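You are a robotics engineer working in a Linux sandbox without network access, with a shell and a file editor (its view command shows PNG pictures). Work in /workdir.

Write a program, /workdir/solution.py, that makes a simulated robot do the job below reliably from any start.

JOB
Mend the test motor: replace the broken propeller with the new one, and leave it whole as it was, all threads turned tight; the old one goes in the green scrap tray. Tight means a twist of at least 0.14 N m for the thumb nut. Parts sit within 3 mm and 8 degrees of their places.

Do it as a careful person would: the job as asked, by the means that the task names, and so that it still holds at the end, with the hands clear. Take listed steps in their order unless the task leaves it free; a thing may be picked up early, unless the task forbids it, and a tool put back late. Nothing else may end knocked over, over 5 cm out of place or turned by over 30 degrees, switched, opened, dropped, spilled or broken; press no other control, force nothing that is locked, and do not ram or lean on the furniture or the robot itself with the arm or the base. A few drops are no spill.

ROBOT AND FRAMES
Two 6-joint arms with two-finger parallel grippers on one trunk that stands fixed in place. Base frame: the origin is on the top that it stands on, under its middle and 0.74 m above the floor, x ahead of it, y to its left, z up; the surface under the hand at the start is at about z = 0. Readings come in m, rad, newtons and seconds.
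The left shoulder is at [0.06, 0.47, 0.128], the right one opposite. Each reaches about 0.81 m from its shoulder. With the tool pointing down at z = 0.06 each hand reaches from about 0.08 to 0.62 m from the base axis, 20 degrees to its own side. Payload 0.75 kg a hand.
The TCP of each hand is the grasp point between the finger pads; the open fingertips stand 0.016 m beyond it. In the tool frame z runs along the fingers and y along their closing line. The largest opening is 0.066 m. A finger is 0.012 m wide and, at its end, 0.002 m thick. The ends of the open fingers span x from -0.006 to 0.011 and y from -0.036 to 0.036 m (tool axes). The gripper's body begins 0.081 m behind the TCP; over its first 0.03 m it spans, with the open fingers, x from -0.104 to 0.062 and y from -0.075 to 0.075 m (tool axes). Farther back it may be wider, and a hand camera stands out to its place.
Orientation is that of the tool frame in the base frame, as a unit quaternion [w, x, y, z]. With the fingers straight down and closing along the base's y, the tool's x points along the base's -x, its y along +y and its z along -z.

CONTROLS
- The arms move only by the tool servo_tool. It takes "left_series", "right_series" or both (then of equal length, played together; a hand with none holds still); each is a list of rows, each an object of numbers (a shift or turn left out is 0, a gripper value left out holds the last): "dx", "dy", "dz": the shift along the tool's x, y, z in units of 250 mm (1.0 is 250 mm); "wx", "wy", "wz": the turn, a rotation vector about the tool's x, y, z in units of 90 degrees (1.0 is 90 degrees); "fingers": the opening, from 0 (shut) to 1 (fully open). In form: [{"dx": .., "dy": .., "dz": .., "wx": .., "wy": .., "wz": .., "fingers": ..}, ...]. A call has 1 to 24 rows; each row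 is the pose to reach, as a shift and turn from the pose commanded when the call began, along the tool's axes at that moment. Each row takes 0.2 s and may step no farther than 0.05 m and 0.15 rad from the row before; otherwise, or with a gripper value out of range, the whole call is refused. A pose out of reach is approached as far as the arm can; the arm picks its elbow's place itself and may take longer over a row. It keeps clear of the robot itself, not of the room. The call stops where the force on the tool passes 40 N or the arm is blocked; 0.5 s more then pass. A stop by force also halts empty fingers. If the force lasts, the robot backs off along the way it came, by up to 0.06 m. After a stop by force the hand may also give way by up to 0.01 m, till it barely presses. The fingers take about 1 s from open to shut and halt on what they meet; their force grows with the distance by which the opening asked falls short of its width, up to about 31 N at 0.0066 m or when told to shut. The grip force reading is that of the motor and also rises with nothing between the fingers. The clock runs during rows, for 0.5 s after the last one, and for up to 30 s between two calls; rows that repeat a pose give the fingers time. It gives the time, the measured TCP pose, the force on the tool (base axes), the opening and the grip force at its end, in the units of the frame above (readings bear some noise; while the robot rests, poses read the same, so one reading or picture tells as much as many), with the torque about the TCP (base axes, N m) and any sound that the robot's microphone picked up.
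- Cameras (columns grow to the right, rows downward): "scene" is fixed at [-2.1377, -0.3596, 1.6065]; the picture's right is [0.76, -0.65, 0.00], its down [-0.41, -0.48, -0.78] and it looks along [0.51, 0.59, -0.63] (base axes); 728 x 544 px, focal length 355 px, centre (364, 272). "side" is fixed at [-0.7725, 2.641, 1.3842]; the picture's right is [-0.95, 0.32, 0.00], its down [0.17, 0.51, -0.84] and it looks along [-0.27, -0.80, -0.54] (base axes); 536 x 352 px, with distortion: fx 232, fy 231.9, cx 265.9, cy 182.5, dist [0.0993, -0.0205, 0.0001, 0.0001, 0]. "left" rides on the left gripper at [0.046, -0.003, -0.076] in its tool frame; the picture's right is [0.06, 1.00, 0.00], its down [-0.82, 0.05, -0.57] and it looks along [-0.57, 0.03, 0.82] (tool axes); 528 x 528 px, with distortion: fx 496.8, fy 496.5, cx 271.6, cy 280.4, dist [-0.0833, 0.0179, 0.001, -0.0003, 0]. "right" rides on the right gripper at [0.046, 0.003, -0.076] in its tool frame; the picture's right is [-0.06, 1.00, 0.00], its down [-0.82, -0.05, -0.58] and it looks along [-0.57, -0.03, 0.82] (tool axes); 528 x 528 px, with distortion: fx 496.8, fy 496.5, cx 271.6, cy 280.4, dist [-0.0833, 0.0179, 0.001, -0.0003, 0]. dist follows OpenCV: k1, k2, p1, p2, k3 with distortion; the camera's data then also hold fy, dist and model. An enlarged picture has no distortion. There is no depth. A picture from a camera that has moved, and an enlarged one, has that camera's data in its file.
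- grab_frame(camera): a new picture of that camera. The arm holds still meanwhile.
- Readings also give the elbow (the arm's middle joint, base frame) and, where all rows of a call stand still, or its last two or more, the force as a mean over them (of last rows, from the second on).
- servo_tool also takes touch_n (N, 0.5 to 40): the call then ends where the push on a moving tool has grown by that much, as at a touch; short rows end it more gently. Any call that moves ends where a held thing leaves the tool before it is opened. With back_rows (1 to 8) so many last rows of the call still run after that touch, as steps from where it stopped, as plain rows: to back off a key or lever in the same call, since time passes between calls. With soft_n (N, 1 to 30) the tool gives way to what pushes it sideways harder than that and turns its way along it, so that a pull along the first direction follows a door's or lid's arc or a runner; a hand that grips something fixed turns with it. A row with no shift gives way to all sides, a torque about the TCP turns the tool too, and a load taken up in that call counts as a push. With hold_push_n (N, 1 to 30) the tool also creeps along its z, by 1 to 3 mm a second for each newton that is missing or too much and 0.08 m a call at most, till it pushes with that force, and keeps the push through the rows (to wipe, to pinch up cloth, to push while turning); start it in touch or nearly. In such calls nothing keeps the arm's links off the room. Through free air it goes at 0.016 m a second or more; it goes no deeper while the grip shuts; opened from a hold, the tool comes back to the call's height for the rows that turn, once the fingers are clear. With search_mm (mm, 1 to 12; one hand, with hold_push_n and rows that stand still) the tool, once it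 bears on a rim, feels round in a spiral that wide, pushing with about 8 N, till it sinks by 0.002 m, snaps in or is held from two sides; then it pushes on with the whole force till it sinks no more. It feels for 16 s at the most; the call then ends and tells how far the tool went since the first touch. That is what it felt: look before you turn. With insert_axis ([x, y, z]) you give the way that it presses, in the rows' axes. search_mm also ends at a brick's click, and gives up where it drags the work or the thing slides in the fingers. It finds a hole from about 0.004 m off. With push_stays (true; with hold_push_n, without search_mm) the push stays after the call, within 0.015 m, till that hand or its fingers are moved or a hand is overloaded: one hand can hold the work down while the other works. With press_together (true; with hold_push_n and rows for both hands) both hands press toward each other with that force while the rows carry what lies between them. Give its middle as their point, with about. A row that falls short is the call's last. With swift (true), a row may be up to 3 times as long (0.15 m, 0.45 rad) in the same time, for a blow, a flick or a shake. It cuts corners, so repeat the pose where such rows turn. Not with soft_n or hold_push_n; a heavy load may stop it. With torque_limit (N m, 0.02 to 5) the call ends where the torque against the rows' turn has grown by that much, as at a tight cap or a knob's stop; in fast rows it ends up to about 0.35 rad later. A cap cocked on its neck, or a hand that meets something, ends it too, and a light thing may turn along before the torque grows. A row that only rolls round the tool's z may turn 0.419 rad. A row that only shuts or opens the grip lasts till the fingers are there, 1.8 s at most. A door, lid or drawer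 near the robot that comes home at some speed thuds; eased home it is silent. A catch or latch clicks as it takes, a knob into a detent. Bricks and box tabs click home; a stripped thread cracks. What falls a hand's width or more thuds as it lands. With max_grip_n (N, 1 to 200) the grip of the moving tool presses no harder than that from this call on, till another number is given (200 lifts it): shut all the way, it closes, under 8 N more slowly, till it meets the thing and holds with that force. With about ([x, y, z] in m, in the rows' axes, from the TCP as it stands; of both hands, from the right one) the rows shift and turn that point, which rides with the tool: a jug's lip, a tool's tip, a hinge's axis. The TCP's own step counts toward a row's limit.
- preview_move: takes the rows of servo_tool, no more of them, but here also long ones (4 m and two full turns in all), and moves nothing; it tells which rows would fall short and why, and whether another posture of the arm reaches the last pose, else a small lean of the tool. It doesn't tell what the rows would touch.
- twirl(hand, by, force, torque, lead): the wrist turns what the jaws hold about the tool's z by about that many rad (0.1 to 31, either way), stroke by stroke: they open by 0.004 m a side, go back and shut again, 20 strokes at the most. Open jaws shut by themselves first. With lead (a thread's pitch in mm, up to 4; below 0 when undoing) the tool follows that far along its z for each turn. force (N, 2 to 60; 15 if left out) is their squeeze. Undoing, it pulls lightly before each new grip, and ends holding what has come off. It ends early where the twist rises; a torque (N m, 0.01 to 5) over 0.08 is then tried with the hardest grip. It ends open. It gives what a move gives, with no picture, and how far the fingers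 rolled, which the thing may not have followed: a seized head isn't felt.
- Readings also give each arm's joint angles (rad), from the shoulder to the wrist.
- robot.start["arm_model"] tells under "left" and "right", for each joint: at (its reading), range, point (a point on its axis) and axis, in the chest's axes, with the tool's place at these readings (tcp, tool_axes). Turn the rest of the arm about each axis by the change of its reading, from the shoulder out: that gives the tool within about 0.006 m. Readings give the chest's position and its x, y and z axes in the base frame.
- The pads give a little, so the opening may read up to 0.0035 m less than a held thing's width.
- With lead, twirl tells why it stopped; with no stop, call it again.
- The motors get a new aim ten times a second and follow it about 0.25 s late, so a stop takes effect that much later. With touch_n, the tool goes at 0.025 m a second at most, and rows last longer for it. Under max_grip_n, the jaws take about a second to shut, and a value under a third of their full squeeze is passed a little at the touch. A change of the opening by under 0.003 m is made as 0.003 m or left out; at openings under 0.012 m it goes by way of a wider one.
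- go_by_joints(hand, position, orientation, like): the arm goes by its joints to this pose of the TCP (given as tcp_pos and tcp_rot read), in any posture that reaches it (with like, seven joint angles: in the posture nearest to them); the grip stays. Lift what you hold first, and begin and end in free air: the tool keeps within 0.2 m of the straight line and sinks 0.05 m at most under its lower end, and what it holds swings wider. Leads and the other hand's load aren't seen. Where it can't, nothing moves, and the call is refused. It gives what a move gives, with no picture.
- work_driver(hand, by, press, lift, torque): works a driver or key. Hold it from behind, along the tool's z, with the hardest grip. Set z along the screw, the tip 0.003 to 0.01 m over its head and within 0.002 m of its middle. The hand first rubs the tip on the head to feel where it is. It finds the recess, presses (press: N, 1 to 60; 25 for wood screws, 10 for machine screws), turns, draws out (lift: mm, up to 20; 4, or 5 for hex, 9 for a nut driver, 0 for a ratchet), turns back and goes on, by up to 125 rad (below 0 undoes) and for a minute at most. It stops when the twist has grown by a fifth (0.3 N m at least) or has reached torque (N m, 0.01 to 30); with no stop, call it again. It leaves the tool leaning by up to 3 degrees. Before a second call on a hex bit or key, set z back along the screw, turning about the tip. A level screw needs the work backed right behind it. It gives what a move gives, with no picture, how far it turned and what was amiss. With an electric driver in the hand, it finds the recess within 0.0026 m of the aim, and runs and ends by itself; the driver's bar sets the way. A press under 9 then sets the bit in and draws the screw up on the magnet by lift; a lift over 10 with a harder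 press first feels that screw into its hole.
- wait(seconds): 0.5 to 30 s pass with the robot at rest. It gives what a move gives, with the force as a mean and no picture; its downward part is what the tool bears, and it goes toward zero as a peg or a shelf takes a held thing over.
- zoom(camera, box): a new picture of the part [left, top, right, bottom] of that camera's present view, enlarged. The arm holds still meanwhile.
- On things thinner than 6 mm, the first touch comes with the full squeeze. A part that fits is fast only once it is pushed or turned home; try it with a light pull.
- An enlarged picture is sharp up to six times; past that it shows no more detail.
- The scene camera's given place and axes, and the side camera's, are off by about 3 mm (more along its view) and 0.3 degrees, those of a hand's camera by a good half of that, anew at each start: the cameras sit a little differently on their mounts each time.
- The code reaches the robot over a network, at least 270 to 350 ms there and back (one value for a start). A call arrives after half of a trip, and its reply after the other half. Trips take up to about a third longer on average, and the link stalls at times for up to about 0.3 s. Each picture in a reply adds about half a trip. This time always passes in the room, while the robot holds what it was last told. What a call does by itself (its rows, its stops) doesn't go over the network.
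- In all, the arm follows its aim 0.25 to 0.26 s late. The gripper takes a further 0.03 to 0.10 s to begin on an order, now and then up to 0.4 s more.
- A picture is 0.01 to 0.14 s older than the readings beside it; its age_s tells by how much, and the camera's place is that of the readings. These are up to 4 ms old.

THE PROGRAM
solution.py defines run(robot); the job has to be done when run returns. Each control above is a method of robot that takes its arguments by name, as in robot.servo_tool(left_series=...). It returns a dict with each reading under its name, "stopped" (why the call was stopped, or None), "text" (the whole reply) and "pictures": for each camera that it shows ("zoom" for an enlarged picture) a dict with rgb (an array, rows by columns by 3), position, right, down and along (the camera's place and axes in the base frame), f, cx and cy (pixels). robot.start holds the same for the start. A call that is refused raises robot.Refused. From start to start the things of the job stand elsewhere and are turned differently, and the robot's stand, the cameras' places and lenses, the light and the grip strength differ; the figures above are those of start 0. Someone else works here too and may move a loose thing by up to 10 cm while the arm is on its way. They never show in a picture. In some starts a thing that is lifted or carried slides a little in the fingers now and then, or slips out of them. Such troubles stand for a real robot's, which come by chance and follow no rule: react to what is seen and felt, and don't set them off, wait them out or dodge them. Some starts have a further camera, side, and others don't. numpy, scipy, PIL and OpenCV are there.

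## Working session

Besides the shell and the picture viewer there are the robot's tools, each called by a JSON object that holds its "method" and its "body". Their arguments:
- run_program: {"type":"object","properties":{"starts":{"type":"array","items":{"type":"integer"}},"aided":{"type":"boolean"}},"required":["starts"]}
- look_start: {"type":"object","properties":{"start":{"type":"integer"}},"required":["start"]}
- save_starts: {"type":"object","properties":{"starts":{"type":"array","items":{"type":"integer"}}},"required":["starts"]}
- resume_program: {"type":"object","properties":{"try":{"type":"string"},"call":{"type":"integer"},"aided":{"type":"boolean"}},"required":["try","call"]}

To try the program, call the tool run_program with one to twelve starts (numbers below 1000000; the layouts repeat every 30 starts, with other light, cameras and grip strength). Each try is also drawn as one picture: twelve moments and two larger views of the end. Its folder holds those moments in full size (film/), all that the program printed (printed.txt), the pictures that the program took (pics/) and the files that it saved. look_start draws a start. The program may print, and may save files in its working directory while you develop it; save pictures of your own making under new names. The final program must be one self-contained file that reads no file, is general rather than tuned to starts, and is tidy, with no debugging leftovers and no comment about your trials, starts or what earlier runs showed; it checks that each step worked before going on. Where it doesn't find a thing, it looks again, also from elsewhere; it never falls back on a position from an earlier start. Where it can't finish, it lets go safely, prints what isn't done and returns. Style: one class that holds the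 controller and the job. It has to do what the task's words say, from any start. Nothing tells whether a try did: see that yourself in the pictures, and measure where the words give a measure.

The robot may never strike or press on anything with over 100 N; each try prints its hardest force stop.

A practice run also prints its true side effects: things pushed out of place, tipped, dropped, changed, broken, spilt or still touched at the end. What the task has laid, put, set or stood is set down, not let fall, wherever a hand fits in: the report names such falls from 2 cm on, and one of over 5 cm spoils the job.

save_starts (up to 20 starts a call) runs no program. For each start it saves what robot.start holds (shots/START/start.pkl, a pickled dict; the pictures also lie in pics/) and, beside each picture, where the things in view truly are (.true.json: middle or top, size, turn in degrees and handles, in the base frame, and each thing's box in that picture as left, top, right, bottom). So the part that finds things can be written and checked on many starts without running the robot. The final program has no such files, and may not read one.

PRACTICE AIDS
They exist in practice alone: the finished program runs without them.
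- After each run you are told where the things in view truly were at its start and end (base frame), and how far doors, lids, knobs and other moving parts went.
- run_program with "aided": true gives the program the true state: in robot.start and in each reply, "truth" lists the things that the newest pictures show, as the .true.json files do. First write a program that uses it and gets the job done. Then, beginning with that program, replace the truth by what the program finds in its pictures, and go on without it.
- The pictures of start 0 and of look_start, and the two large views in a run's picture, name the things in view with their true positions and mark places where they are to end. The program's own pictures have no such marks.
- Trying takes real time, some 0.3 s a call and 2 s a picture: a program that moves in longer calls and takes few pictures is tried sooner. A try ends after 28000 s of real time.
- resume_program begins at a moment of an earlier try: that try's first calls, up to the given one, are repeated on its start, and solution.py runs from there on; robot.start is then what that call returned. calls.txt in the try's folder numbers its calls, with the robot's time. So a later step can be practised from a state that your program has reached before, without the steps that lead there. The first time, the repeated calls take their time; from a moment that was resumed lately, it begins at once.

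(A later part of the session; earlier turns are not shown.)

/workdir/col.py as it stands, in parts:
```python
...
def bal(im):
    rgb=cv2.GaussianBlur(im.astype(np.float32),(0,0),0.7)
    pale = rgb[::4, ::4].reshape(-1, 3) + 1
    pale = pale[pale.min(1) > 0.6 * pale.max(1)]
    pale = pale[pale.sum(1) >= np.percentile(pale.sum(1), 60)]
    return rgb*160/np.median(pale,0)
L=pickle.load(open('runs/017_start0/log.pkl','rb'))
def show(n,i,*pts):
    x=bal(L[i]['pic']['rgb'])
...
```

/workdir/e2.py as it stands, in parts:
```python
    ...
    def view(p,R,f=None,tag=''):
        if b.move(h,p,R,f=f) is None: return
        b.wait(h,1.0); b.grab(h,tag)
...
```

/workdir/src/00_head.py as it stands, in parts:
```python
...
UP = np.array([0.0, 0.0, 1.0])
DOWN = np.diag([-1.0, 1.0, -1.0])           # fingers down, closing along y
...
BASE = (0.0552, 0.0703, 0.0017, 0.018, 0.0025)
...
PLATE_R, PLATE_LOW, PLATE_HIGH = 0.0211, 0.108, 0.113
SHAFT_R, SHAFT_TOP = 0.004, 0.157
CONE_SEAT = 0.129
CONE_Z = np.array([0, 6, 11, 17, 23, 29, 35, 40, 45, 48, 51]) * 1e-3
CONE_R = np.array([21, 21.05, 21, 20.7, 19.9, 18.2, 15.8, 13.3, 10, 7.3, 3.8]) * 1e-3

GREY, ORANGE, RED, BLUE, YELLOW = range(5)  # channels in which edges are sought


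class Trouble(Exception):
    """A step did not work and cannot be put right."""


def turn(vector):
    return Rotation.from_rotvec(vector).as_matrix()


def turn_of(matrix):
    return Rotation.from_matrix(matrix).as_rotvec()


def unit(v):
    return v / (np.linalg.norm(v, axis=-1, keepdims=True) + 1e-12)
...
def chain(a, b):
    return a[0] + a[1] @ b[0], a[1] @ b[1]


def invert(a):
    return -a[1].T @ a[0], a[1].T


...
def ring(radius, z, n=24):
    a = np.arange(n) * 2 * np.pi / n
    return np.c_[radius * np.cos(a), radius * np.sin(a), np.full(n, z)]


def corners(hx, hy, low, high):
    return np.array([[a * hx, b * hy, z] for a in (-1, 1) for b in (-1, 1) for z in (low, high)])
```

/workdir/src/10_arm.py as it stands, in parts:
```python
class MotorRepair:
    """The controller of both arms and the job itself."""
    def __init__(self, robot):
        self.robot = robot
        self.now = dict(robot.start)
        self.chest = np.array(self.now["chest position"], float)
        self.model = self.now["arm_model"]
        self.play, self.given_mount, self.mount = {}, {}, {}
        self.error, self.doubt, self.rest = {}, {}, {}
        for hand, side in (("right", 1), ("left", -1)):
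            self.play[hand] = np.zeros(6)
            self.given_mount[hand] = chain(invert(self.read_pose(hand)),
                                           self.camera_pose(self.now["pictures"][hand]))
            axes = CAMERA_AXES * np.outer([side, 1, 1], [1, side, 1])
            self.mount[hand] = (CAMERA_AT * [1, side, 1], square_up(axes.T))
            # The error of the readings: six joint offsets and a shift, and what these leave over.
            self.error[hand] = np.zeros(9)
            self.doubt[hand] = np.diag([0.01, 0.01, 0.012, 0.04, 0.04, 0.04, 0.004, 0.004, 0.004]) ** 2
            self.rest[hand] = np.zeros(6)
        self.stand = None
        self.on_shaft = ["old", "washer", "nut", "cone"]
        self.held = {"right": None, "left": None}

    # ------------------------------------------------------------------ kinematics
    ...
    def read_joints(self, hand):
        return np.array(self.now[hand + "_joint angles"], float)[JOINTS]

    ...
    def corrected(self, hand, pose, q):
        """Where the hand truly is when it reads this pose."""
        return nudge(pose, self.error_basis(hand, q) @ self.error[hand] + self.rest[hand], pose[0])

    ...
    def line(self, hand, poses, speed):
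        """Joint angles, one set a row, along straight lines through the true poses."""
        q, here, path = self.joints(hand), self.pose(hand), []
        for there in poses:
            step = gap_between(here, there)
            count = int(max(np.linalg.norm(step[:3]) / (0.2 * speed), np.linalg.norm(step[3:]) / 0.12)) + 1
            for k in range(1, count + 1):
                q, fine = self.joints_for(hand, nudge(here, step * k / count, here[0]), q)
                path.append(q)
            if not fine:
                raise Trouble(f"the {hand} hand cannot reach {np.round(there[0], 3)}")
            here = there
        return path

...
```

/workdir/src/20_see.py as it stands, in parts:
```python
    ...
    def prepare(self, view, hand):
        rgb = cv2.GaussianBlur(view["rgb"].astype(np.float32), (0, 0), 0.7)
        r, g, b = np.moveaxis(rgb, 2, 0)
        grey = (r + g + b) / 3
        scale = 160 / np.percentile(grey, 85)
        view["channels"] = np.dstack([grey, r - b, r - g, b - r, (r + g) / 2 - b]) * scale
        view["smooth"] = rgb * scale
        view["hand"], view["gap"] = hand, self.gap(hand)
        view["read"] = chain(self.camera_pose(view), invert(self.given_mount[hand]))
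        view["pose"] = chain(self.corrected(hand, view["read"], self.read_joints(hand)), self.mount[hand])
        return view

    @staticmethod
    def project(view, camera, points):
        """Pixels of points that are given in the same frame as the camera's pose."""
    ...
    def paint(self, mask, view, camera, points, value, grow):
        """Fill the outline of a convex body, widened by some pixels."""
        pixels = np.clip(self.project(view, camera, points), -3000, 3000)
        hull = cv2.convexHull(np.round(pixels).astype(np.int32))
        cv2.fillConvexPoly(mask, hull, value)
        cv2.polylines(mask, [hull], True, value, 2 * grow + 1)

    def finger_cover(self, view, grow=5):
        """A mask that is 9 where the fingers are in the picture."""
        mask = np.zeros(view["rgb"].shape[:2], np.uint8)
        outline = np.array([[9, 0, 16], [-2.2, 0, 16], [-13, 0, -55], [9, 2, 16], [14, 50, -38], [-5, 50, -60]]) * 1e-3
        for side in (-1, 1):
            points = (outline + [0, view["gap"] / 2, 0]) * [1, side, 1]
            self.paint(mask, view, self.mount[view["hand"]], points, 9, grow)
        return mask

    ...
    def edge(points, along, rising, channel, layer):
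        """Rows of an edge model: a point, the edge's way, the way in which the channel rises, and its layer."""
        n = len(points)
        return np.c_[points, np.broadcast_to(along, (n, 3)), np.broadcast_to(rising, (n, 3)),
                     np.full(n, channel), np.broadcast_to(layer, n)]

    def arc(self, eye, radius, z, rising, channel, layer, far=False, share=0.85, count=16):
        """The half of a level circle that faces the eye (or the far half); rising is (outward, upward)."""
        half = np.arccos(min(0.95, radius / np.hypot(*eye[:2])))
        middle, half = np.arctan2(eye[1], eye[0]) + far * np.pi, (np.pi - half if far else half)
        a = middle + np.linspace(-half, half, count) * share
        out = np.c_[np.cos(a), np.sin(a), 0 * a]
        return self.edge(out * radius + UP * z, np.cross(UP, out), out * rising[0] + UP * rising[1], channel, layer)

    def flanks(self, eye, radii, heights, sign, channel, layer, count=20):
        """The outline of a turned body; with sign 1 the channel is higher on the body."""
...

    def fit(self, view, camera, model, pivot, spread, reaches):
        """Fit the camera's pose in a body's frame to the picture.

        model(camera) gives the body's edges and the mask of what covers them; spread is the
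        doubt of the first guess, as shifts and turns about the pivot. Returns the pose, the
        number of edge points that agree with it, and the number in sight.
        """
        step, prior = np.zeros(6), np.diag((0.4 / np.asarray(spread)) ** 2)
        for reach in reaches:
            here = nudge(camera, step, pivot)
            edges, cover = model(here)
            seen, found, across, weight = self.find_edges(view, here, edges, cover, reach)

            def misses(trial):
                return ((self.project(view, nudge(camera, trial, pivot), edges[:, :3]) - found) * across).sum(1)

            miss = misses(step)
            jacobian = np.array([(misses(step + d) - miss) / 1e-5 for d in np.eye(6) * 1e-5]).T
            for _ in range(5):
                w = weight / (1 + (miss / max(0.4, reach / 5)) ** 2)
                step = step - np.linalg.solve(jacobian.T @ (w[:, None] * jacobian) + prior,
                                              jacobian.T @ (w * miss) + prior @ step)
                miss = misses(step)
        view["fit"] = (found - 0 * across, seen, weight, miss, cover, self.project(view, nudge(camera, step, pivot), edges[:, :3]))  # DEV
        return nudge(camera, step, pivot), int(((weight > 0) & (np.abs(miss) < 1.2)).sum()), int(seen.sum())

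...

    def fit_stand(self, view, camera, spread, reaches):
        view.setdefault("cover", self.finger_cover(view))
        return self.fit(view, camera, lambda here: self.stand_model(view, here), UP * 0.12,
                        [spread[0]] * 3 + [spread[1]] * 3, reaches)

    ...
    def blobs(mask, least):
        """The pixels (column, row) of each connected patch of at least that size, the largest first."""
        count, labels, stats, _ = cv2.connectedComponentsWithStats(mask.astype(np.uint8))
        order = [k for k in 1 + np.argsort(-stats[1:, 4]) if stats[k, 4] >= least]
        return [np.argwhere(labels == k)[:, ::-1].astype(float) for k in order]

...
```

```bash
cd /workdir; cat x1.py x2.py | head -60
python3 - <<'E'
import re
h=open('src/00_head.py').read()
h=h.replace('''GREY, ORANGE, RED, BLUE, YELLOW = range(5)  # channels in which edges are sought


class Trouble(Exception):
    """A step did not work and cannot be put right."""
''','''GREY, ORANGE, RED, BLUE, YELLOW = range(5)  # channels in which edges are sought

# The parts. A part's frame stands in the middle of its foot; a propeller's blades lie along its x.
RADIUS = {"cone": 0.021, "nut": 0.0132, "washer": 0.013, "old": 0.0117, "new": 0.0117}
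HEIGHT = {"cone": 0.052, "nut": 0.012, "washer": 0.007, "old": 0.012, "new": 0.012}
SEAT = {"cone": CONE_SEAT, "nut": 0.132, "washer": 0.125, "old": PLATE_HIGH, "new": PLATE_HIGH}
CHANNEL = {"cone": RED, "nut": YELLOW, "washer": BLUE, "old": ORANGE, "new": ORANGE}
PROPELLERS = ("old", "new")
BORE_R, BLADE = 0.0043, 0.115
PEG_LEVEL = 0.024                           # the new propeller's foot on its block
TRAY = np.array([0.28, 0.11, 0.035])

# The map of the bench: the x and y of its cells.
CELL = 0.0015
BENCH = np.stack(np.meshgrid(np.arange(0.03, 0.62, CELL), np.arange(-0.62, 0.5, CELL), indexing="ij"), -1)
''')
open('src/00_head.py','w').write(h)
a=open('src/10_arm.py').read().replace('Trouble(','RuntimeError(')
a=a.replace('''        self.held = {"right": None, "left": None}
''','''        self.held = {"right": None, "left": None}   # the part in each hand
        self.grip = {}                              # its pose in the tool frame
        self.taken = np.zeros(BENCH.shape[:2], bool)
''')
open('src/10_arm.py','w').write(a)
s=open('src/20_see.py').read()
s=s.replace('''        r, g, b = np.moveaxis(rgb, 2, 0)
        grey = (r + g + b) / 3
        scale = 160 / np.percentile(grey, 85)
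        view["channels"] = np.dstack([grey, r - b, r - g, b - r, (r + g) / 2 - b]) * scale
        view["smooth"] = rgb * scale
''','''        pale = rgb[::4, ::4].reshape(-1, 3) + 1
        pale = pale[pale.min(1) > 0.6 * pale.max(1)]
        rgb *= 160 / np.median(pale[pale.sum(1) >= np.percentile(pale.sum(1), 60)], 0)   # the bench becomes grey
        r, g, b = np.moveaxis(rgb, 2, 0)
        view["smooth"], view["channels"] = rgb, np.dstack([(r + g + b) / 3, r - b, r - g, b - r, (r + g) / 2 - b])
''')
s=s.replace('''        view["pose"] = chain(self.corrected(hand, view["read"], self.read_joints(hand)), self.mount[hand])
''','''        view["pose"] = chain(self.corrected(hand, view["read"], self.read_joints(hand)), self.mount[hand])
        view["cover"] = self.hand_cover(view)
''')
s=s.replace('''    def finger_cover(self, view, grow=5):
        """A mask that is 9 where the fingers are in the picture."""
        mask = np.zeros(view["rgb"].shape[:2], np.uint8)
''','''    def hand_cover(self, view, grow=5):
        """A mask that is 9 where the fingers, and what they hold, are in the picture."""
        hand, mask = view["hand"], np.zeros(view["rgb"].shape[:2], np.uint8)
''')
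s=s.replace('''            self.paint(mask, view, self.mount[view["hand"]], points, 9, grow)
        return mask''','''            self.paint(mask, view, self.mount[hand], points, 9, grow)
        if self.held[hand]:
            for points in self.hulls(self.held[hand]):
                self.paint(mask, view, chain(invert(self.grip[hand]), self.mount[hand]), points, 9, grow + 3)
        return mask''')
s=s.replace('''        view.setdefault("cover", self.finger_cover(view))
''','')
s=s.replace('''    def fit(self, view, camera, model, pivot, spread, reaches):''','''    def fit(self, view, camera, model, pivot, spread, reaches, slack=0.4):''')
s=s.replace('max(0.4, reach / 5)','max(slack, reach / 5)').replace('np.abs(miss) < 1.2','np.abs(miss) < 3 * slack')
s=s.replace('''        doubt of the first guess, as shifts and turns about the pivot. Returns the pose, the
        number of edge points that agree with it, and the number in sight.''','''        doubt of the first guess, as shifts and turns about the pivot, and slack that of the model,
        in pixels. Returns the pose, the number of edge points that agree with it, and the number in sight.''')
open('src/20_see.py','w').write(s)
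E
cat > src/30_parts.py <<'E'

    # ------------------------------------------------------------------- the parts

    @staticmethod
    def colour(rgb, name):
        """Which pixels have the colour of that thing."""
        r, g, b = np.moveaxis(rgb + 2, -1, 0)
        if name == "cone":
            return (g < 0.52 * r) & (b < 0.55 * r) & (r > 30)
        if name == "nut":
            return (b < 0.52 * g) & (g > 0.66 * r) & (g < 0.95 * r) & (r > 30)
        if name == "washer":
            return (b > 1.6 * r) & (b > 1.3 * g) & (b > 25)
        if name == "tray":
            return (g > 1.3 * r) & (g > 1.2 * b) & (g > 25)
        return (b < 0.74 * r) & (g > 0.6 * r) & (g < 0.92 * r) & (b > 0.5 * g) & (r > 35)

    @staticmethod
    def hulls(name):
        """Convex bodies that together enclose a part."""
        if name == "cone":
            return [np.vstack([ring(r, z) for r, z in zip(CONE_R, CONE_Z)])]
        bodies = [np.vstack([ring(RADIUS[name], 0), ring(RADIUS[name], HEIGHT[name])])]
        if name in PROPELLERS:
            bodies += [corners(0.015, 0.011, 0.002, 0.01) + [x, 0, 0] for x in np.linspace(-0.1, 0.1, 9)]
        return bodies

    def part_edges(self, name, eye):
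        channel, radius, top = CHANNEL[name], RADIUS[name], HEIGHT[name]
        if name == "cone":
            return np.vstack([self.arc(eye, radius, 0, (-0.5, 1), RED, 0, count=24),
                              self.flanks(eye, CONE_R, CONE_Z, 1, RED, 0)])
        out = ring(1, 0, 48)
        rim = out[np.abs(out[:, 0]) < 0.62] if name in PROPELLERS else out
        edges = [self.edge(rim * radius + UP * top, np.cross(UP, rim), -rim, channel, 0),
                 self.edge(out[::2] * BORE_R + UP * top, np.cross(UP, out[::2]), out[::2], channel, 0)]
        return np.vstack(edges)

    def fit_part(self, view, name, pose, spread, cover=None):
        """A part's pose as fitted to the picture from a guess, or None if it is not there."""
        cover = view["cover"] if cover is None else cover
        camera, pivot = chain(invert(pose), view["pose"]), UP * min(HEIGHT[name], 0.012)
        scale = 0.001 * view["f"] / np.linalg.norm(camera[0] - pivot)       # pixels to a millimetre
        reaches = np.maximum(np.array([4, 2.5, 1.5, 0.9, 0.6]) * scale, 2.5)
        camera, good, seen = self.fit(view, camera, lambda here: (self.part_edges(name, here[0]), cover),
                                      pivot, spread, reaches, slack=0.35 + 0.07 * scale)
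        print('   fit_part', name, good, seen)  # DEV
        return chain(view["pose"], invert(camera)) if good >= 28 and good > 0.7 * seen else None

    def plan(self, view, z):
        """The picture laid on the level z, cell by cell of the bench's map, and which cells are in sight."""
        place, cover = view["pose"][0], view["cover"].copy()
        for points in self.stand_hulls():
            self.paint(cover, view, (place - self.stand, view["pose"][1]), points, 9, 6)
        u, v = np.moveaxis(self.project(view, view["pose"], np.dstack([BENCH, np.full(BENCH.shape[:2], z)])), 2, 0)
        u, v = u.astype(np.float32), v.astype(np.float32)
        seen = cv2.remap(cover, u, v, cv2.INTER_NEAREST, borderValue=9) == 0
        seen &= np.linalg.norm(BENCH - place[:2], axis=2) < 1.4 * (place[2] - z)
        return cv2.remap(view["smooth"], u, v, cv2.INTER_LINEAR) * seen[..., None], seen

    def map_bench(self, view):
        """Note which cells in sight are not bare bench."""
        bare, sight = True, True
        for z in (0.0, 0.02):
            rgb, seen = self.plan(view, z)
            bare, sight = bare & (rgb.min(2) > 0.78 * rgb.max(2)) & (rgb.max(2) > 58), sight & seen
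        taken = cv2.morphologyEx((~bare & sight).astype(np.uint8), cv2.MORPH_OPEN, np.ones((4, 4))) > 0
        self.taken[sight] = taken[sight]

    def guesses(self, view, name, level):
        """Rough poses of what looks like that part, standing at that level."""
        if name not in PROPELLERS:
            rgb, _ = self.plan(view, level + min(0.8 * HEIGHT[name], 0.02))
            least = 0.45 * np.pi * (RADIUS[name] / CELL) ** 2
            patches = [BENCH[tuple(blob[:, ::-1].astype(int).T)] for blob in self.blobs(self.colour(rgb, name), least)]
            return [(np.r_[patch.mean(0), level], np.eye(3)) for patch in patches if len(patch) < 9 * least]
        rgb, _ = self.plan(view, level + HEIGHT[name])
        wood, orange = self.colour(rgb, name), rgb[..., 0] - rgb[..., 2]
        radius = np.hypot(*np.mgrid[-7:8, -7:8]) * CELL
        around = cv2.erode(orange * wood, ((radius > 0.0058) & (radius < 0.0095)).astype(np.uint8))
        score, found = np.where(around > 15, around - cv2.blur(orange, (3, 3)), 0), []
        while score.max() > 5 and len(found) < 4:
            hub = BENCH[np.unravel_index(score.argmax(), score.shape)]
            away = (BENCH - hub) @ [1, 1j]
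            blades = away[wood & (np.abs(away) > 0.02) & (np.abs(away) < 0.07)]
            if len(blades) > 150:
                found.append((np.r_[hub, level], turn(UP * np.angle((blades ** 2).sum()) / 2)))
            score[np.abs(away) < 0.012] = 0
        return found

    def find_part(self, view, name, near):
        """The pose of that part on the bench, taking the one nearest to a place; None if it is not seen."""
        guesses = sorted(self.guesses(view, name, near[2]), key=lambda guess: np.linalg.norm(guess[0] - near))
        for guess in guesses:
            pose = self.fit_part(view, name, guess, [0.005, 0.005, 0.002, 0.002, 0.002, 1e-4])
            if pose:
                return pose[0], guess[1]
        return None

    def find_tray(self, view):
        """The middle of the green patch, the way of its length, and whether it is the whole tray."""
        rgb, _ = self.plan(view, TRAY[2])
        patches = self.blobs(self.colour(rgb, "tray"), 600)
        if not patches:
            return None
        cells = BENCH[tuple(np.vstack(patches)[:, ::-1].astype(int).T)]
        middle, size, angle = cv2.minAreaRect(cells.astype(np.float32))
        yaw = (np.radians(angle) + (size[0] < size[1]) * np.pi / 2 + np.pi / 2) % np.pi - np.pi / 2
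        print('   tray', np.round(middle, 4), np.round(size, 4), np.degrees(yaw))  # DEV
        return np.r_[middle, 0], yaw, np.allclose(sorted(size, reverse=True), TRAY[:2], atol=0.014)
E
python3 - <<'E'
s=open('/workdir/src/20_see.py').read()
s=s.replace('''    def fit_stand(self''','''    def stand_hulls(self):
        """Convex bodies that together enclose the stand and what is on its shaft."""
        bodies = [corners(*BASE[:4]), corners(0.036, 0.03, 0.018, 0.075), corners(0.014, 0.008, 0.06, 0.09) + [0.036, 0, 0],
                  np.vstack([ring(0.022, 0.06), ring(0.022, 0.115), ring(0.014, 0.145), ring(SHAFT_R, SHAFT_TOP)])]
        if self.on_shaft:
            bodies.append(corners(0.014, BLADE, 0.113, 0.125))
        if "cone" in self.on_shaft:
            bodies.append(self.hulls("cone")[0] + UP * CONE_SEAT)
        return bodies

    def fit_stand(self''')
open('/workdir/src/20_see.py','w').write(s)
E
cat > off.py <<'E'
"""offline helpers: rebuild a controller from a logged picture"""
import pickle,glob,importlib.util,numpy as np,cv2
src=''.join(open(f).read() for f in sorted(glob.glob('/workdir/src/[0-7]*.py')))
exec(compile(src,'sol','exec'),globals())
np.set_printoptions(precision=2,suppress=True,linewidth=200)
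_C={}
def log(run):
    if run not in _C: _C[run]=pickle.load(open(glob.glob(f'/workdir/runs/{run}*')[0]+'/log.pkl','rb'))
    return _C[run]
def load(run,i,**over):
    e=log(run)[i]; j=MotorRepair.__new__(MotorRepair); j.grip={}; j.taken=np.zeros(BENCH.shape[:2],bool)
    j.__dict__.update(pickle.loads(e['state'])); j.__dict__.update(over)
    if j.taken.dtype!=bool: j.taken=np.unpackbits(j.taken)[:BENCH[...,0].size].reshape(BENCH.shape[:2])>0
    return j,j.prepare(dict(e['pic']),e['hand']),e
def truth(e,name):
    for t in e['truth'] or []:
        if name in t['name']: return t
def draw(v,sc=2,box=None,text=''):
    found,seen,w,miss,cover,px=v['fit']; im=np.clip(255*(v['smooth'][:,:,::-1]/230).clip(0,1)**.7,0,255).astype(np.uint8)
    im=cv2.resize(im,None,fx=sc,fy=sc,interpolation=cv2.INTER_CUBIC)
    for p,s,ww,m in zip(px,seen,w,miss):
        if s: cv2.circle(im,tuple(np.round((p+.5)*sc-.5).astype(int)),1,(0,255,0) if ww>0 and abs(m)<1.5 else (255,0,255),-1)
    if box:
        c=np.clip((px.mean(0)*sc).astype(int),box,528*sc-box).astype(int); im=im[c[1]-box:c[1]+box,c[0]-box:c[0]+box].copy()
    cv2.putText(im,text,(4,16),0,0.5,(0,255,255),1); return im
def tile(ims,cols,out='/workdir/v/a.png'):
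    h=max(i.shape[0] for i in ims); w=max(i.shape[1] for i in ims); rows=(len(ims)+cols-1)//cols
    M=np.zeros((rows*h,cols*w,3),np.uint8)
    for k,i in enumerate(ims):
        r,c=divmod(k,cols); M[r*h:r*h+i.shape[0],c*w:c*w+i.shape[1]]=i
    cv2.imwrite(out,M)
E
cat > t1.py <<'E'
from off import *
import time
ims=[]
for run,i,name,z in [('017',1,'nut',0),('017',2,'nut',0),('017',3,'nut',0),('017',3,'cone',0),('017',8,'washer',0),('017',9,'washer',0),('017',10,'washer',0),('017',19,'old',0),('017',20,'old',0),('017',21,'old',0),('017',21,'washer',0),('017',22,'new',.024),('017',24,'old',0),('017',25,'old',0),('004',21,'new',.024),('004',22,'new',.024)][:14]:
    j,v,e=load(run,i); t=time.time()
    g=j.guesses(v,name,z); p=j.find_part(v,name,np.array([.2,0,z]))
    print(run,i,name,[np.round(x[0]*1000,1) for x in g],'->',p and (np.round((p[0]-j.stand)*1000+[390,-40,0],1),np.degrees(turn_of(p[1]))[2].round(1)),'%.2fs'%(time.time()-t))
    if 'fit' in v: ims.append(draw(v,2,160,f'{i} {name}'))
tile(ims,5)
E
python3 t1.py
```

```text
def experiment(robot):
    j=Dev(robot); h='right'
    j.move(h,(np.array([0.26,-0.14,0.26]),DOWN),(np.array([0.26,-0.09,0.26]),DOWN))
    v=j.look(h); print(j.calibrate_mount(v),j.mount[h][0]*1000); print(j.find_stand(v),j.stand,j.error[h]*1000)
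    S=j.stand
    j.move(h,(S+[-0.06,0,0.2],DOWN)); j.track(j.look(h))
    j.move(h,(S+[-0.015,0,0.203],DOWN)); j.track(j.look(h))
    j.move(h,(S+[0,0,0.19],DOWN),(S+[0,0,0.165],DOWN),speed=.06)
    j.settle(h,(S+[0,0,0.165],DOWN)); j.track(j.look(h))
    j.move(h,(S+[0,0,0.147],DOWN),speed=.04); j.settle(h,(S+[0,0,0.147],DOWN)); j.track(j.look(h))
    j.settle(h,(S+[0,0,0.147],DOWN))
    j.mark('a')
    j.set_gap(h,0); j.track(j.look(h))
    for k in range(4):
        j.shift(h,[UP*.002*i for i in range(1,5)]); j.track(j.look(h)); j.truth('cone','nut','washer')
def experiment(robot):
    j=Dev.load(robot,'/workdir/runs/006_start0/state_a.pkl'); h='right'; S=j.stand
    j.set_gap(h,0)
    j.shift(h,[UP*.005*i for i in range(1,9)])
    j.on_shaft=['old','washer','nut']
    j.track(j.look(h))
    P=np.array([0.19,-0.10,0])
    j.move(h,(S+[-0.08,0,0.195],DOWN)); j.track(j.look(h))
    j.move(h,(P+[0,0,0.19],DOWN)); j.look(h)
    j.move(h,(P+[0,0,0.04],DOWN)); j.look(h)
    j.shift(h,[-UP*.004*i for i in range(1,11)],touch_n=6); j.look(h); j.truth('cone')
    j.set_gap(h,0.066); j.look(h); j.truth('cone')
    j.move(h,(j.pose(h)[0]+[0,0,0.03],DOWN),speed=.05); j.look(h)
    j.move(h,(P+[0,0,0.1],DOWN)); j.look(h)
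    j.move(h,(P+[-0.04,0,0.2],DOWN)); j.look(h)
    j.move(h,(np.array([0.3,-0.04,0.25]),turn([0,-0.7,0])@DOWN)); j.look(h)
    j.zoom(h,[100,200,528,528])
    j.move(h,(S+[-0.03,0,0.17],turn([0,-0.7,0])@DOWN)); j.track(j.look(h)); j.zoom(h,[170,200,370,400])
    j.move(h,(S+[-0.03,0,0.18],DOWN)); j.track(j.look(h))
    j.move(h,(S+[0,0,0.18],DOWN)); j.track(j.look(h))
    j.move(h,(S+[0,0,0.151],DOWN),speed=.04); j.track(j.look(h)); j.truth('cone','nut','washer')
    j.mark('b')
   fit_part nut 64 72
017 1 nut [array([193. , -21.1,   0. ])] -> (array([197.9, -18.6,   0.3]), np.float64(0.0)) 0.21s
   fit_part nut 72 72
017 2 nut [array([193. , -21.6,   0. ])] -> (array([198. , -18.9,  -0.1]), np.float64(0.0)) 0.18s
   fit_part nut 72 72
017 3 nut [array([191.9, -21.8,   0. ])] -> (array([197.3, -19.3,   0.1]), np.float64(0.0)) 0.16s
   fit_part cone 52 52
017 3 cone [array([ 185.4, -100.1,    0. ])] -> (array([ 192.9, -100.3,   -1.5]), np.float64(0.0)) 0.15s
   fit_part washer 69 72
017 8 washer [array([233.6, -29.8,   0. ])] -> (array([239.5, -27.3,  -0.5]), np.float64(0.0)) 0.17s
   fit_part washer 72 72
017 9 washer [array([233.6, -29.7,   0. ])] -> (array([239.5, -27.3,  -1.5]), np.float64(0.0)) 0.15s
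   fit_part washer 72 72
017 10 washer [array([233.3, -30.1,   0. ])] -> (array([239.2, -27.5,  -2.8]), np.float64(0.0)) 0.22s
   fit_part old 46 46
017 19 old [array([217.5,  67. ,   0. ])] -> (array([224. ,  69.4,   0.9]), np.float64(1.6)) 0.35s
   fit_part old 46 46
017 20 old [array([217.5,  67. ,   0. ])] -> (array([223.7,  69.2,   1.6]), np.float64(1.3)) 0.18s
   fit_part old 37 46
017 21 old [array([217.5,  67. ,   0. ])] -> (array([222.9,  68.8,   2.3]), np.float64(0.1)) 0.21s
   fit_part washer 72 72
017 21 washer [array([231. , -31.1,   0. ])] -> (array([237.2, -29.1,  -2.2]), np.float64(0.0)) 0.17s
   fit_part new 38 46
017 22 new [array([ 256.5, -227. ,   24. ])] -> (array([ 263.4, -224.1,   22.7]), np.float64(34.4)) 0.19s
   fit_part old 41 46
017 24 old [array([216.,  70.,   0.])] -> (array([222.2,  72.2,   5.5]), np.float64(0.7)) 0.23s
   fit_part old 42 46
017 25 old [array([217.5,  68.5,   0. ])] -> (array([222.6,  70.5,   4.4]), np.float64(0.9)) 0.21s
```

View /workdir/v/a.png

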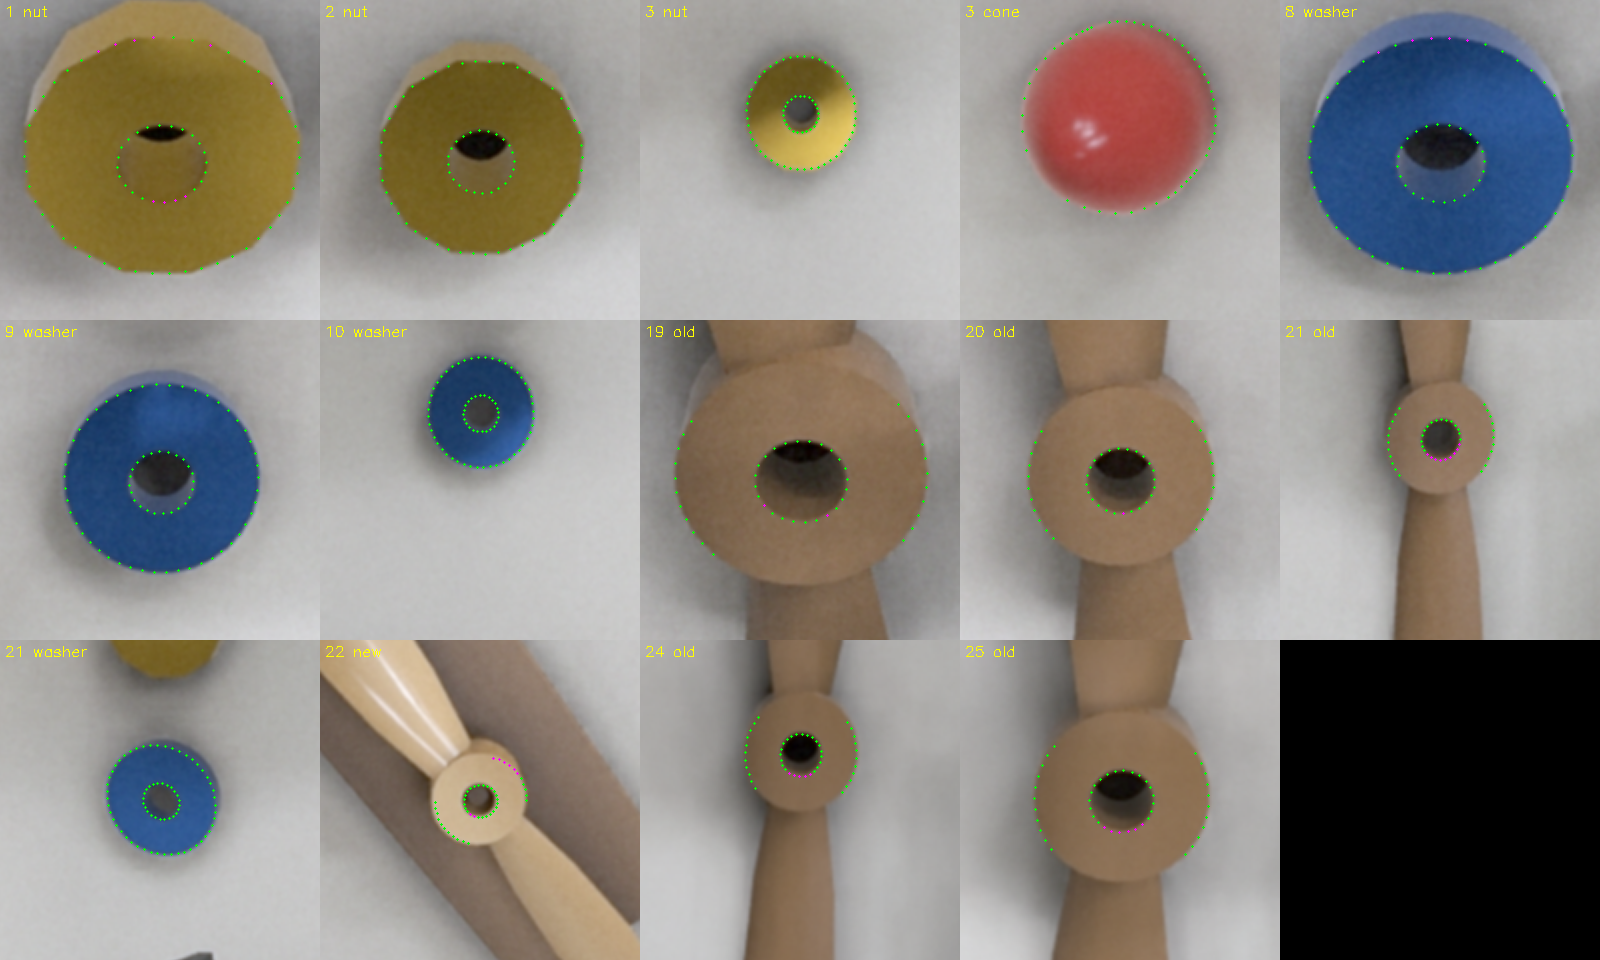

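```bash
cd /workdir; python3 - <<'E'
h=open('src/00_head.py').read()
h=h.replace('"washer": 0.013, "old": 0.0117, "new": 0.0117','"washer": 0.0129, "old": 0.0119, "new": 0.0119').replace('0.0043, 0.115','0.0044, 0.115')
open('src/00_head.py','w').write(h)
s=open('src/30_parts.py').read()
s=s.replace('''        rim = out[np.abs(out[:, 0]) < 0.62] if name in PROPELLERS else out
        edges = [self.edge(rim * radius + UP * top, np.cross(UP, rim), -rim, channel, 0),
                 self.edge(out[::2] * BORE_R + UP * top, np.cross(UP, out[::2]), out[::2], channel, 0)]
        return np.vstack(edges)''','''        rim, level = out, top
        if name in PROPELLERS:                  # a hub shows only in outline, between its blades
            rim = out[np.abs(out[:, 0]) < 0.62]
            level = np.where(rim @ eye > radius, 0, top)[:, None]
        return np.vstack([self.edge(rim * radius + UP * level, np.cross(UP, rim), -rim, channel, 0),
                          self.edge(out[::2] * BORE_R + UP * top, np.cross(UP, out[::2]), out[::2], channel, 0)])''')
open('src/30_parts.py','w').write(s)
E
python3 t1.py | grep -v fit_part; cat > t2.py <<'E'
from off import *
import sys
ims=[]
for run in ['007','010','011','013','015','017']:
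  for i in range(len(log(run))):
    e=log(run)[i]
    if 'dist' not in e['pic'] or e['hand']!='right': continue
    st=pickle.loads(e['state']); gap=st['now']['right_finger_gap']; gf=st['now']['right_grasp_force']
    if gf<10: continue
    j,v,e=load(run,i); P=j.pose('right')
    c=v['smooth'][200:260,235:250].mean((0,1))
    name=[n for n in('cone','nut','washer','old') if j.colour(c,n)]
    if not name: continue
    name=name[0]; t=truth(e,{'old':'broken'}.get(name,name))
    guess=chain(P,(np.array([0.003,0,0.018]),DOWN))
    p=j.fit_part(v,name,guess,[.003,.003,.003,.1,.1,1e-4],0*v['cover'])
    if p:
        g=chain(invert(P),p)
        print(run,i,name,'grip',g[0]*1000,'lean in hand',np.degrees(g[1][:2,2]),'lean',np.degrees(p[1][:2,2]),'foot',(p[0]-j.stand)*1000+[390,-40,0],'| truth',t and (t['centre'],t['tilt'],t['foot_top_z']))
    else: print(run,i,name,None)
    if len(ims)<20 and (run in('007','015','017') or i%4==0): ims.append(draw(v,1.5,160,f'{run} {i} {name}'))
tile(ims,5)
E
python3 t2.py | awk '/fit_part/{f=$3" "$4;next}{print f,$0}' | cut -c1-220
```

```text
017 1 nut [array([193. , -21.1,   0. ])] -> (array([198. , -18.6,   0.1]), np.float64(0.0)) 0.24s
017 2 nut [array([193. , -21.6,   0. ])] -> (array([198.1, -18.9,  -0.4]), np.float64(0.0)) 0.17s
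017 3 nut [array([191.9, -21.8,   0. ])] -> (array([197.3, -19.2,   0. ]), np.float64(0.0)) 0.16s
017 3 cone [array([ 185.4, -100.1,    0. ])] -> (array([ 192.9, -100.3,   -1.5]), np.float64(0.0)) 0.16s
017 8 washer [array([233.6, -29.8,   0. ])] -> (array([239.4, -27.3,  -0. ]), np.float64(0.0)) 0.18s
017 9 washer [array([233.6, -29.7,   0. ])] -> (array([239.2, -27.2,  -0.8]), np.float64(0.0)) 0.18s
017 10 washer [array([233.3, -30.1,   0. ])] -> (array([239. , -27.5,  -1.2]), np.float64(0.0)) 0.18s
017 19 old [array([217.5,  67. ,   0. ])] -> (array([225. ,  69.3,  -0.7]), np.float64(1.6)) 0.24s
017 20 old [array([217.5,  67. ,   0. ])] -> (array([224.7,  69.1,  -0.9]), np.float64(1.3)) 0.22s
017 21 old [array([217.5,  67. ,   0. ])] -> None 0.19s
017 21 washer [array([231. , -31.1,   0. ])] -> (array([236.8, -28.6,  -0.5]), np.float64(0.0)) 0.17s
017 22 new [array([ 256.5, -227. ,   24. ])] -> (array([ 263.6, -224.1,   21.7]), np.float64(34.4)) 0.18s
017 24 old [array([216.,  70.,   0.])] -> (array([223. ,  72.5,   1.1]), np.float64(0.7)) 0.23s
017 25 old [array([217.5,  68.5,   0. ])] -> (array([223.6,  70.7,   1.6]), np.float64(0.9)) 0.23s
62 64 007 0 cone grip [ 0.04 -0.37 18.99] lean in hand [ 0.78 -0.52] lean [-1.01 -0.48] foot [390.66 -39.64 169.  ] | truth ([0.391, -0.04, 0.195], 1, [0.169, 0.221])
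62 64 007 1 cone grip [ 0.33 -0.98 19.7 ] lean in hand [ 0.56 -0.3 ] lean [-0.84 -0.43] foot [307.45 -38.96 174.34] | truth ([0.307, -0.039, 0.2], 1, [0.174, 0.226])
62 64 007 2 cone grip [ 0.06 -0.97 19.31] lean in hand [ 0.84 -0.44] lean [-1.22 -0.6 ] foot [ 191.05 -100.57  171.48] | truth ([0.19, -0.1, 0.197], 1, [0.171, 0.223])
64 64 007 3 cone grip [-0.28 -0.4  19.38] lean in hand [ 0.55 -0.35] lean [-1.01 -0.78] foot [195.44 -97.73  22.14] | truth ([0.193, -0.097, 0.048], 1, [0.022, 0.074])
63 64 007 4 cone grip [-0.11 -0.87 19.01] lean in hand [0.15 0.08] lean [-0.63 -0.4 ] foot [195.27 -98.82  -0.04] | truth ([0.193, -0.098, 0.026], 1, [0.0, 0.052])
52 72 010 0 nut grip [ 0.07  0.03 16.36] lean in hand [-0.94  0.31] lean [-1.26 -0.31] foot [390.27 -38.87 133.17] | truth ([0.39, -0.04, 0.139], 0, [0.133, 0.145])
39 72 010 1 nut None
40 72 010 2 nut None
30 46 010 3 old None
40 72 010 4 nut None
23 72 010 5 nut None
53 72 010 6 nut grip [ 0.97 -0.17 15.78] lean in hand [-0.59  0.12] lean [-0.73  0.15] foot [389.77 -38.74 136.15] | truth ([0.39, -0.04, 0.142], 0, [0.136, 0.148])
42 72 010 7 nut None
41 72 010 8 nut None
43 72 011 0 nut None
53 72 011 1 nut grip [ 0.49  0.05 15.73] lean in hand [-1.87  0.54] lean [-1.02 -0.07] foot [389.21 -38.74 139.56] | truth ([0.39, -0.04, 0.146], 0, [0.14, 0.152])
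58 72 011 2 nut grip [-0.84 -0.05 17.9 ] lean in hand [ 1.19 -0.59] lean [0.28 1.32] foot [389.   -39.41 152.81] | truth ([0.389, -0.04, 0.159], 1, [0.153, 0.165])
53 72 013 0 nut grip [-1.23  0.57 17.89] lean in hand [ 0.5  -0.86] lean [-0.46  0.04] foot [389.94 -38.61 168.25] | truth ([0.391, -0.039, 0.174], 1, [0.168, 0.181])
42 72 013 1 nut None
41 72 013 2 nut None
42 72 013 3 nut None
41 72 013 4 nut None
42 72 013 5 nut None
41 72 013 6 nut None
48 72 015 0 nut None
10 72 015 1 nut None
14 72 015 2 nut None
50 72 015 10 washer None
61 72 015 11 washer grip [ 0.76 -0.26 19.24] lean in hand [1.42 0.25] lean [-0.98  0.08] foot [389.   -42.4  179.43] | truth ([0.39, -0.042, 0.183], 1, [0.179, 0.187])
48 72 015 12 washer None
46 72 015 13 washer None
41 72 015 14 washer None
55 72 017 0 nut grip [-1.32 -0.44 18.03] lean in hand [ 0.43 -0.48] lean [-0.97 -0.63] foot [197.14 -21.68  16.34] | truth ([0.196, -0.021, 0.022], 1, [0.016, 0.029])
51 72 017 5 washer grip [ 3.2  -0.15 17.81] lean in hand [-1.28  0.73] lean [1.19 0.32] foot [389.56 -39.3  126.13] | truth ([0.39, -0.04, 0.129], 0, [0.125, 0.132])
61 72 017 6 washer grip [ 3.11 -0.45 17.92] lean in hand [-0.57  0.8 ] lean [ 0.32 -0.02] foot [388.5  -41.17 171.44] | truth ([0.389, -0.041, 0.174], 1, [0.171, 0.178])
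48 72 017 7 washer None
44 46 017 16 old grip [ 2.29  0.57 17.69] lean in hand [ 0.46 -0.89] lean [-0.63 -0.49] foot [388.66 -41.47 170.76] | truth ([0.389, -0.035, 0.176], 0, [0.169, 0.183])
43 46 017 17 old grip [ 2.01 -0.   18.41] lean in hand [ 0.21 -0.39] lean [-1.12 -0.06] foot [311.02 -34.2  171.87] | truth ([0.311, -0.028, 0.178], 1, [0.171, 0.184])
45 46 017 18 old grip [ 2.59 -0.26 17.98] lean in hand [ 0.27 -0.56] lean [-0.46 -1.19] foot [224.07  70.32  20.57] | truth ([0.218, 0.072, 0.027], 2, [0.019, 0.035])
```

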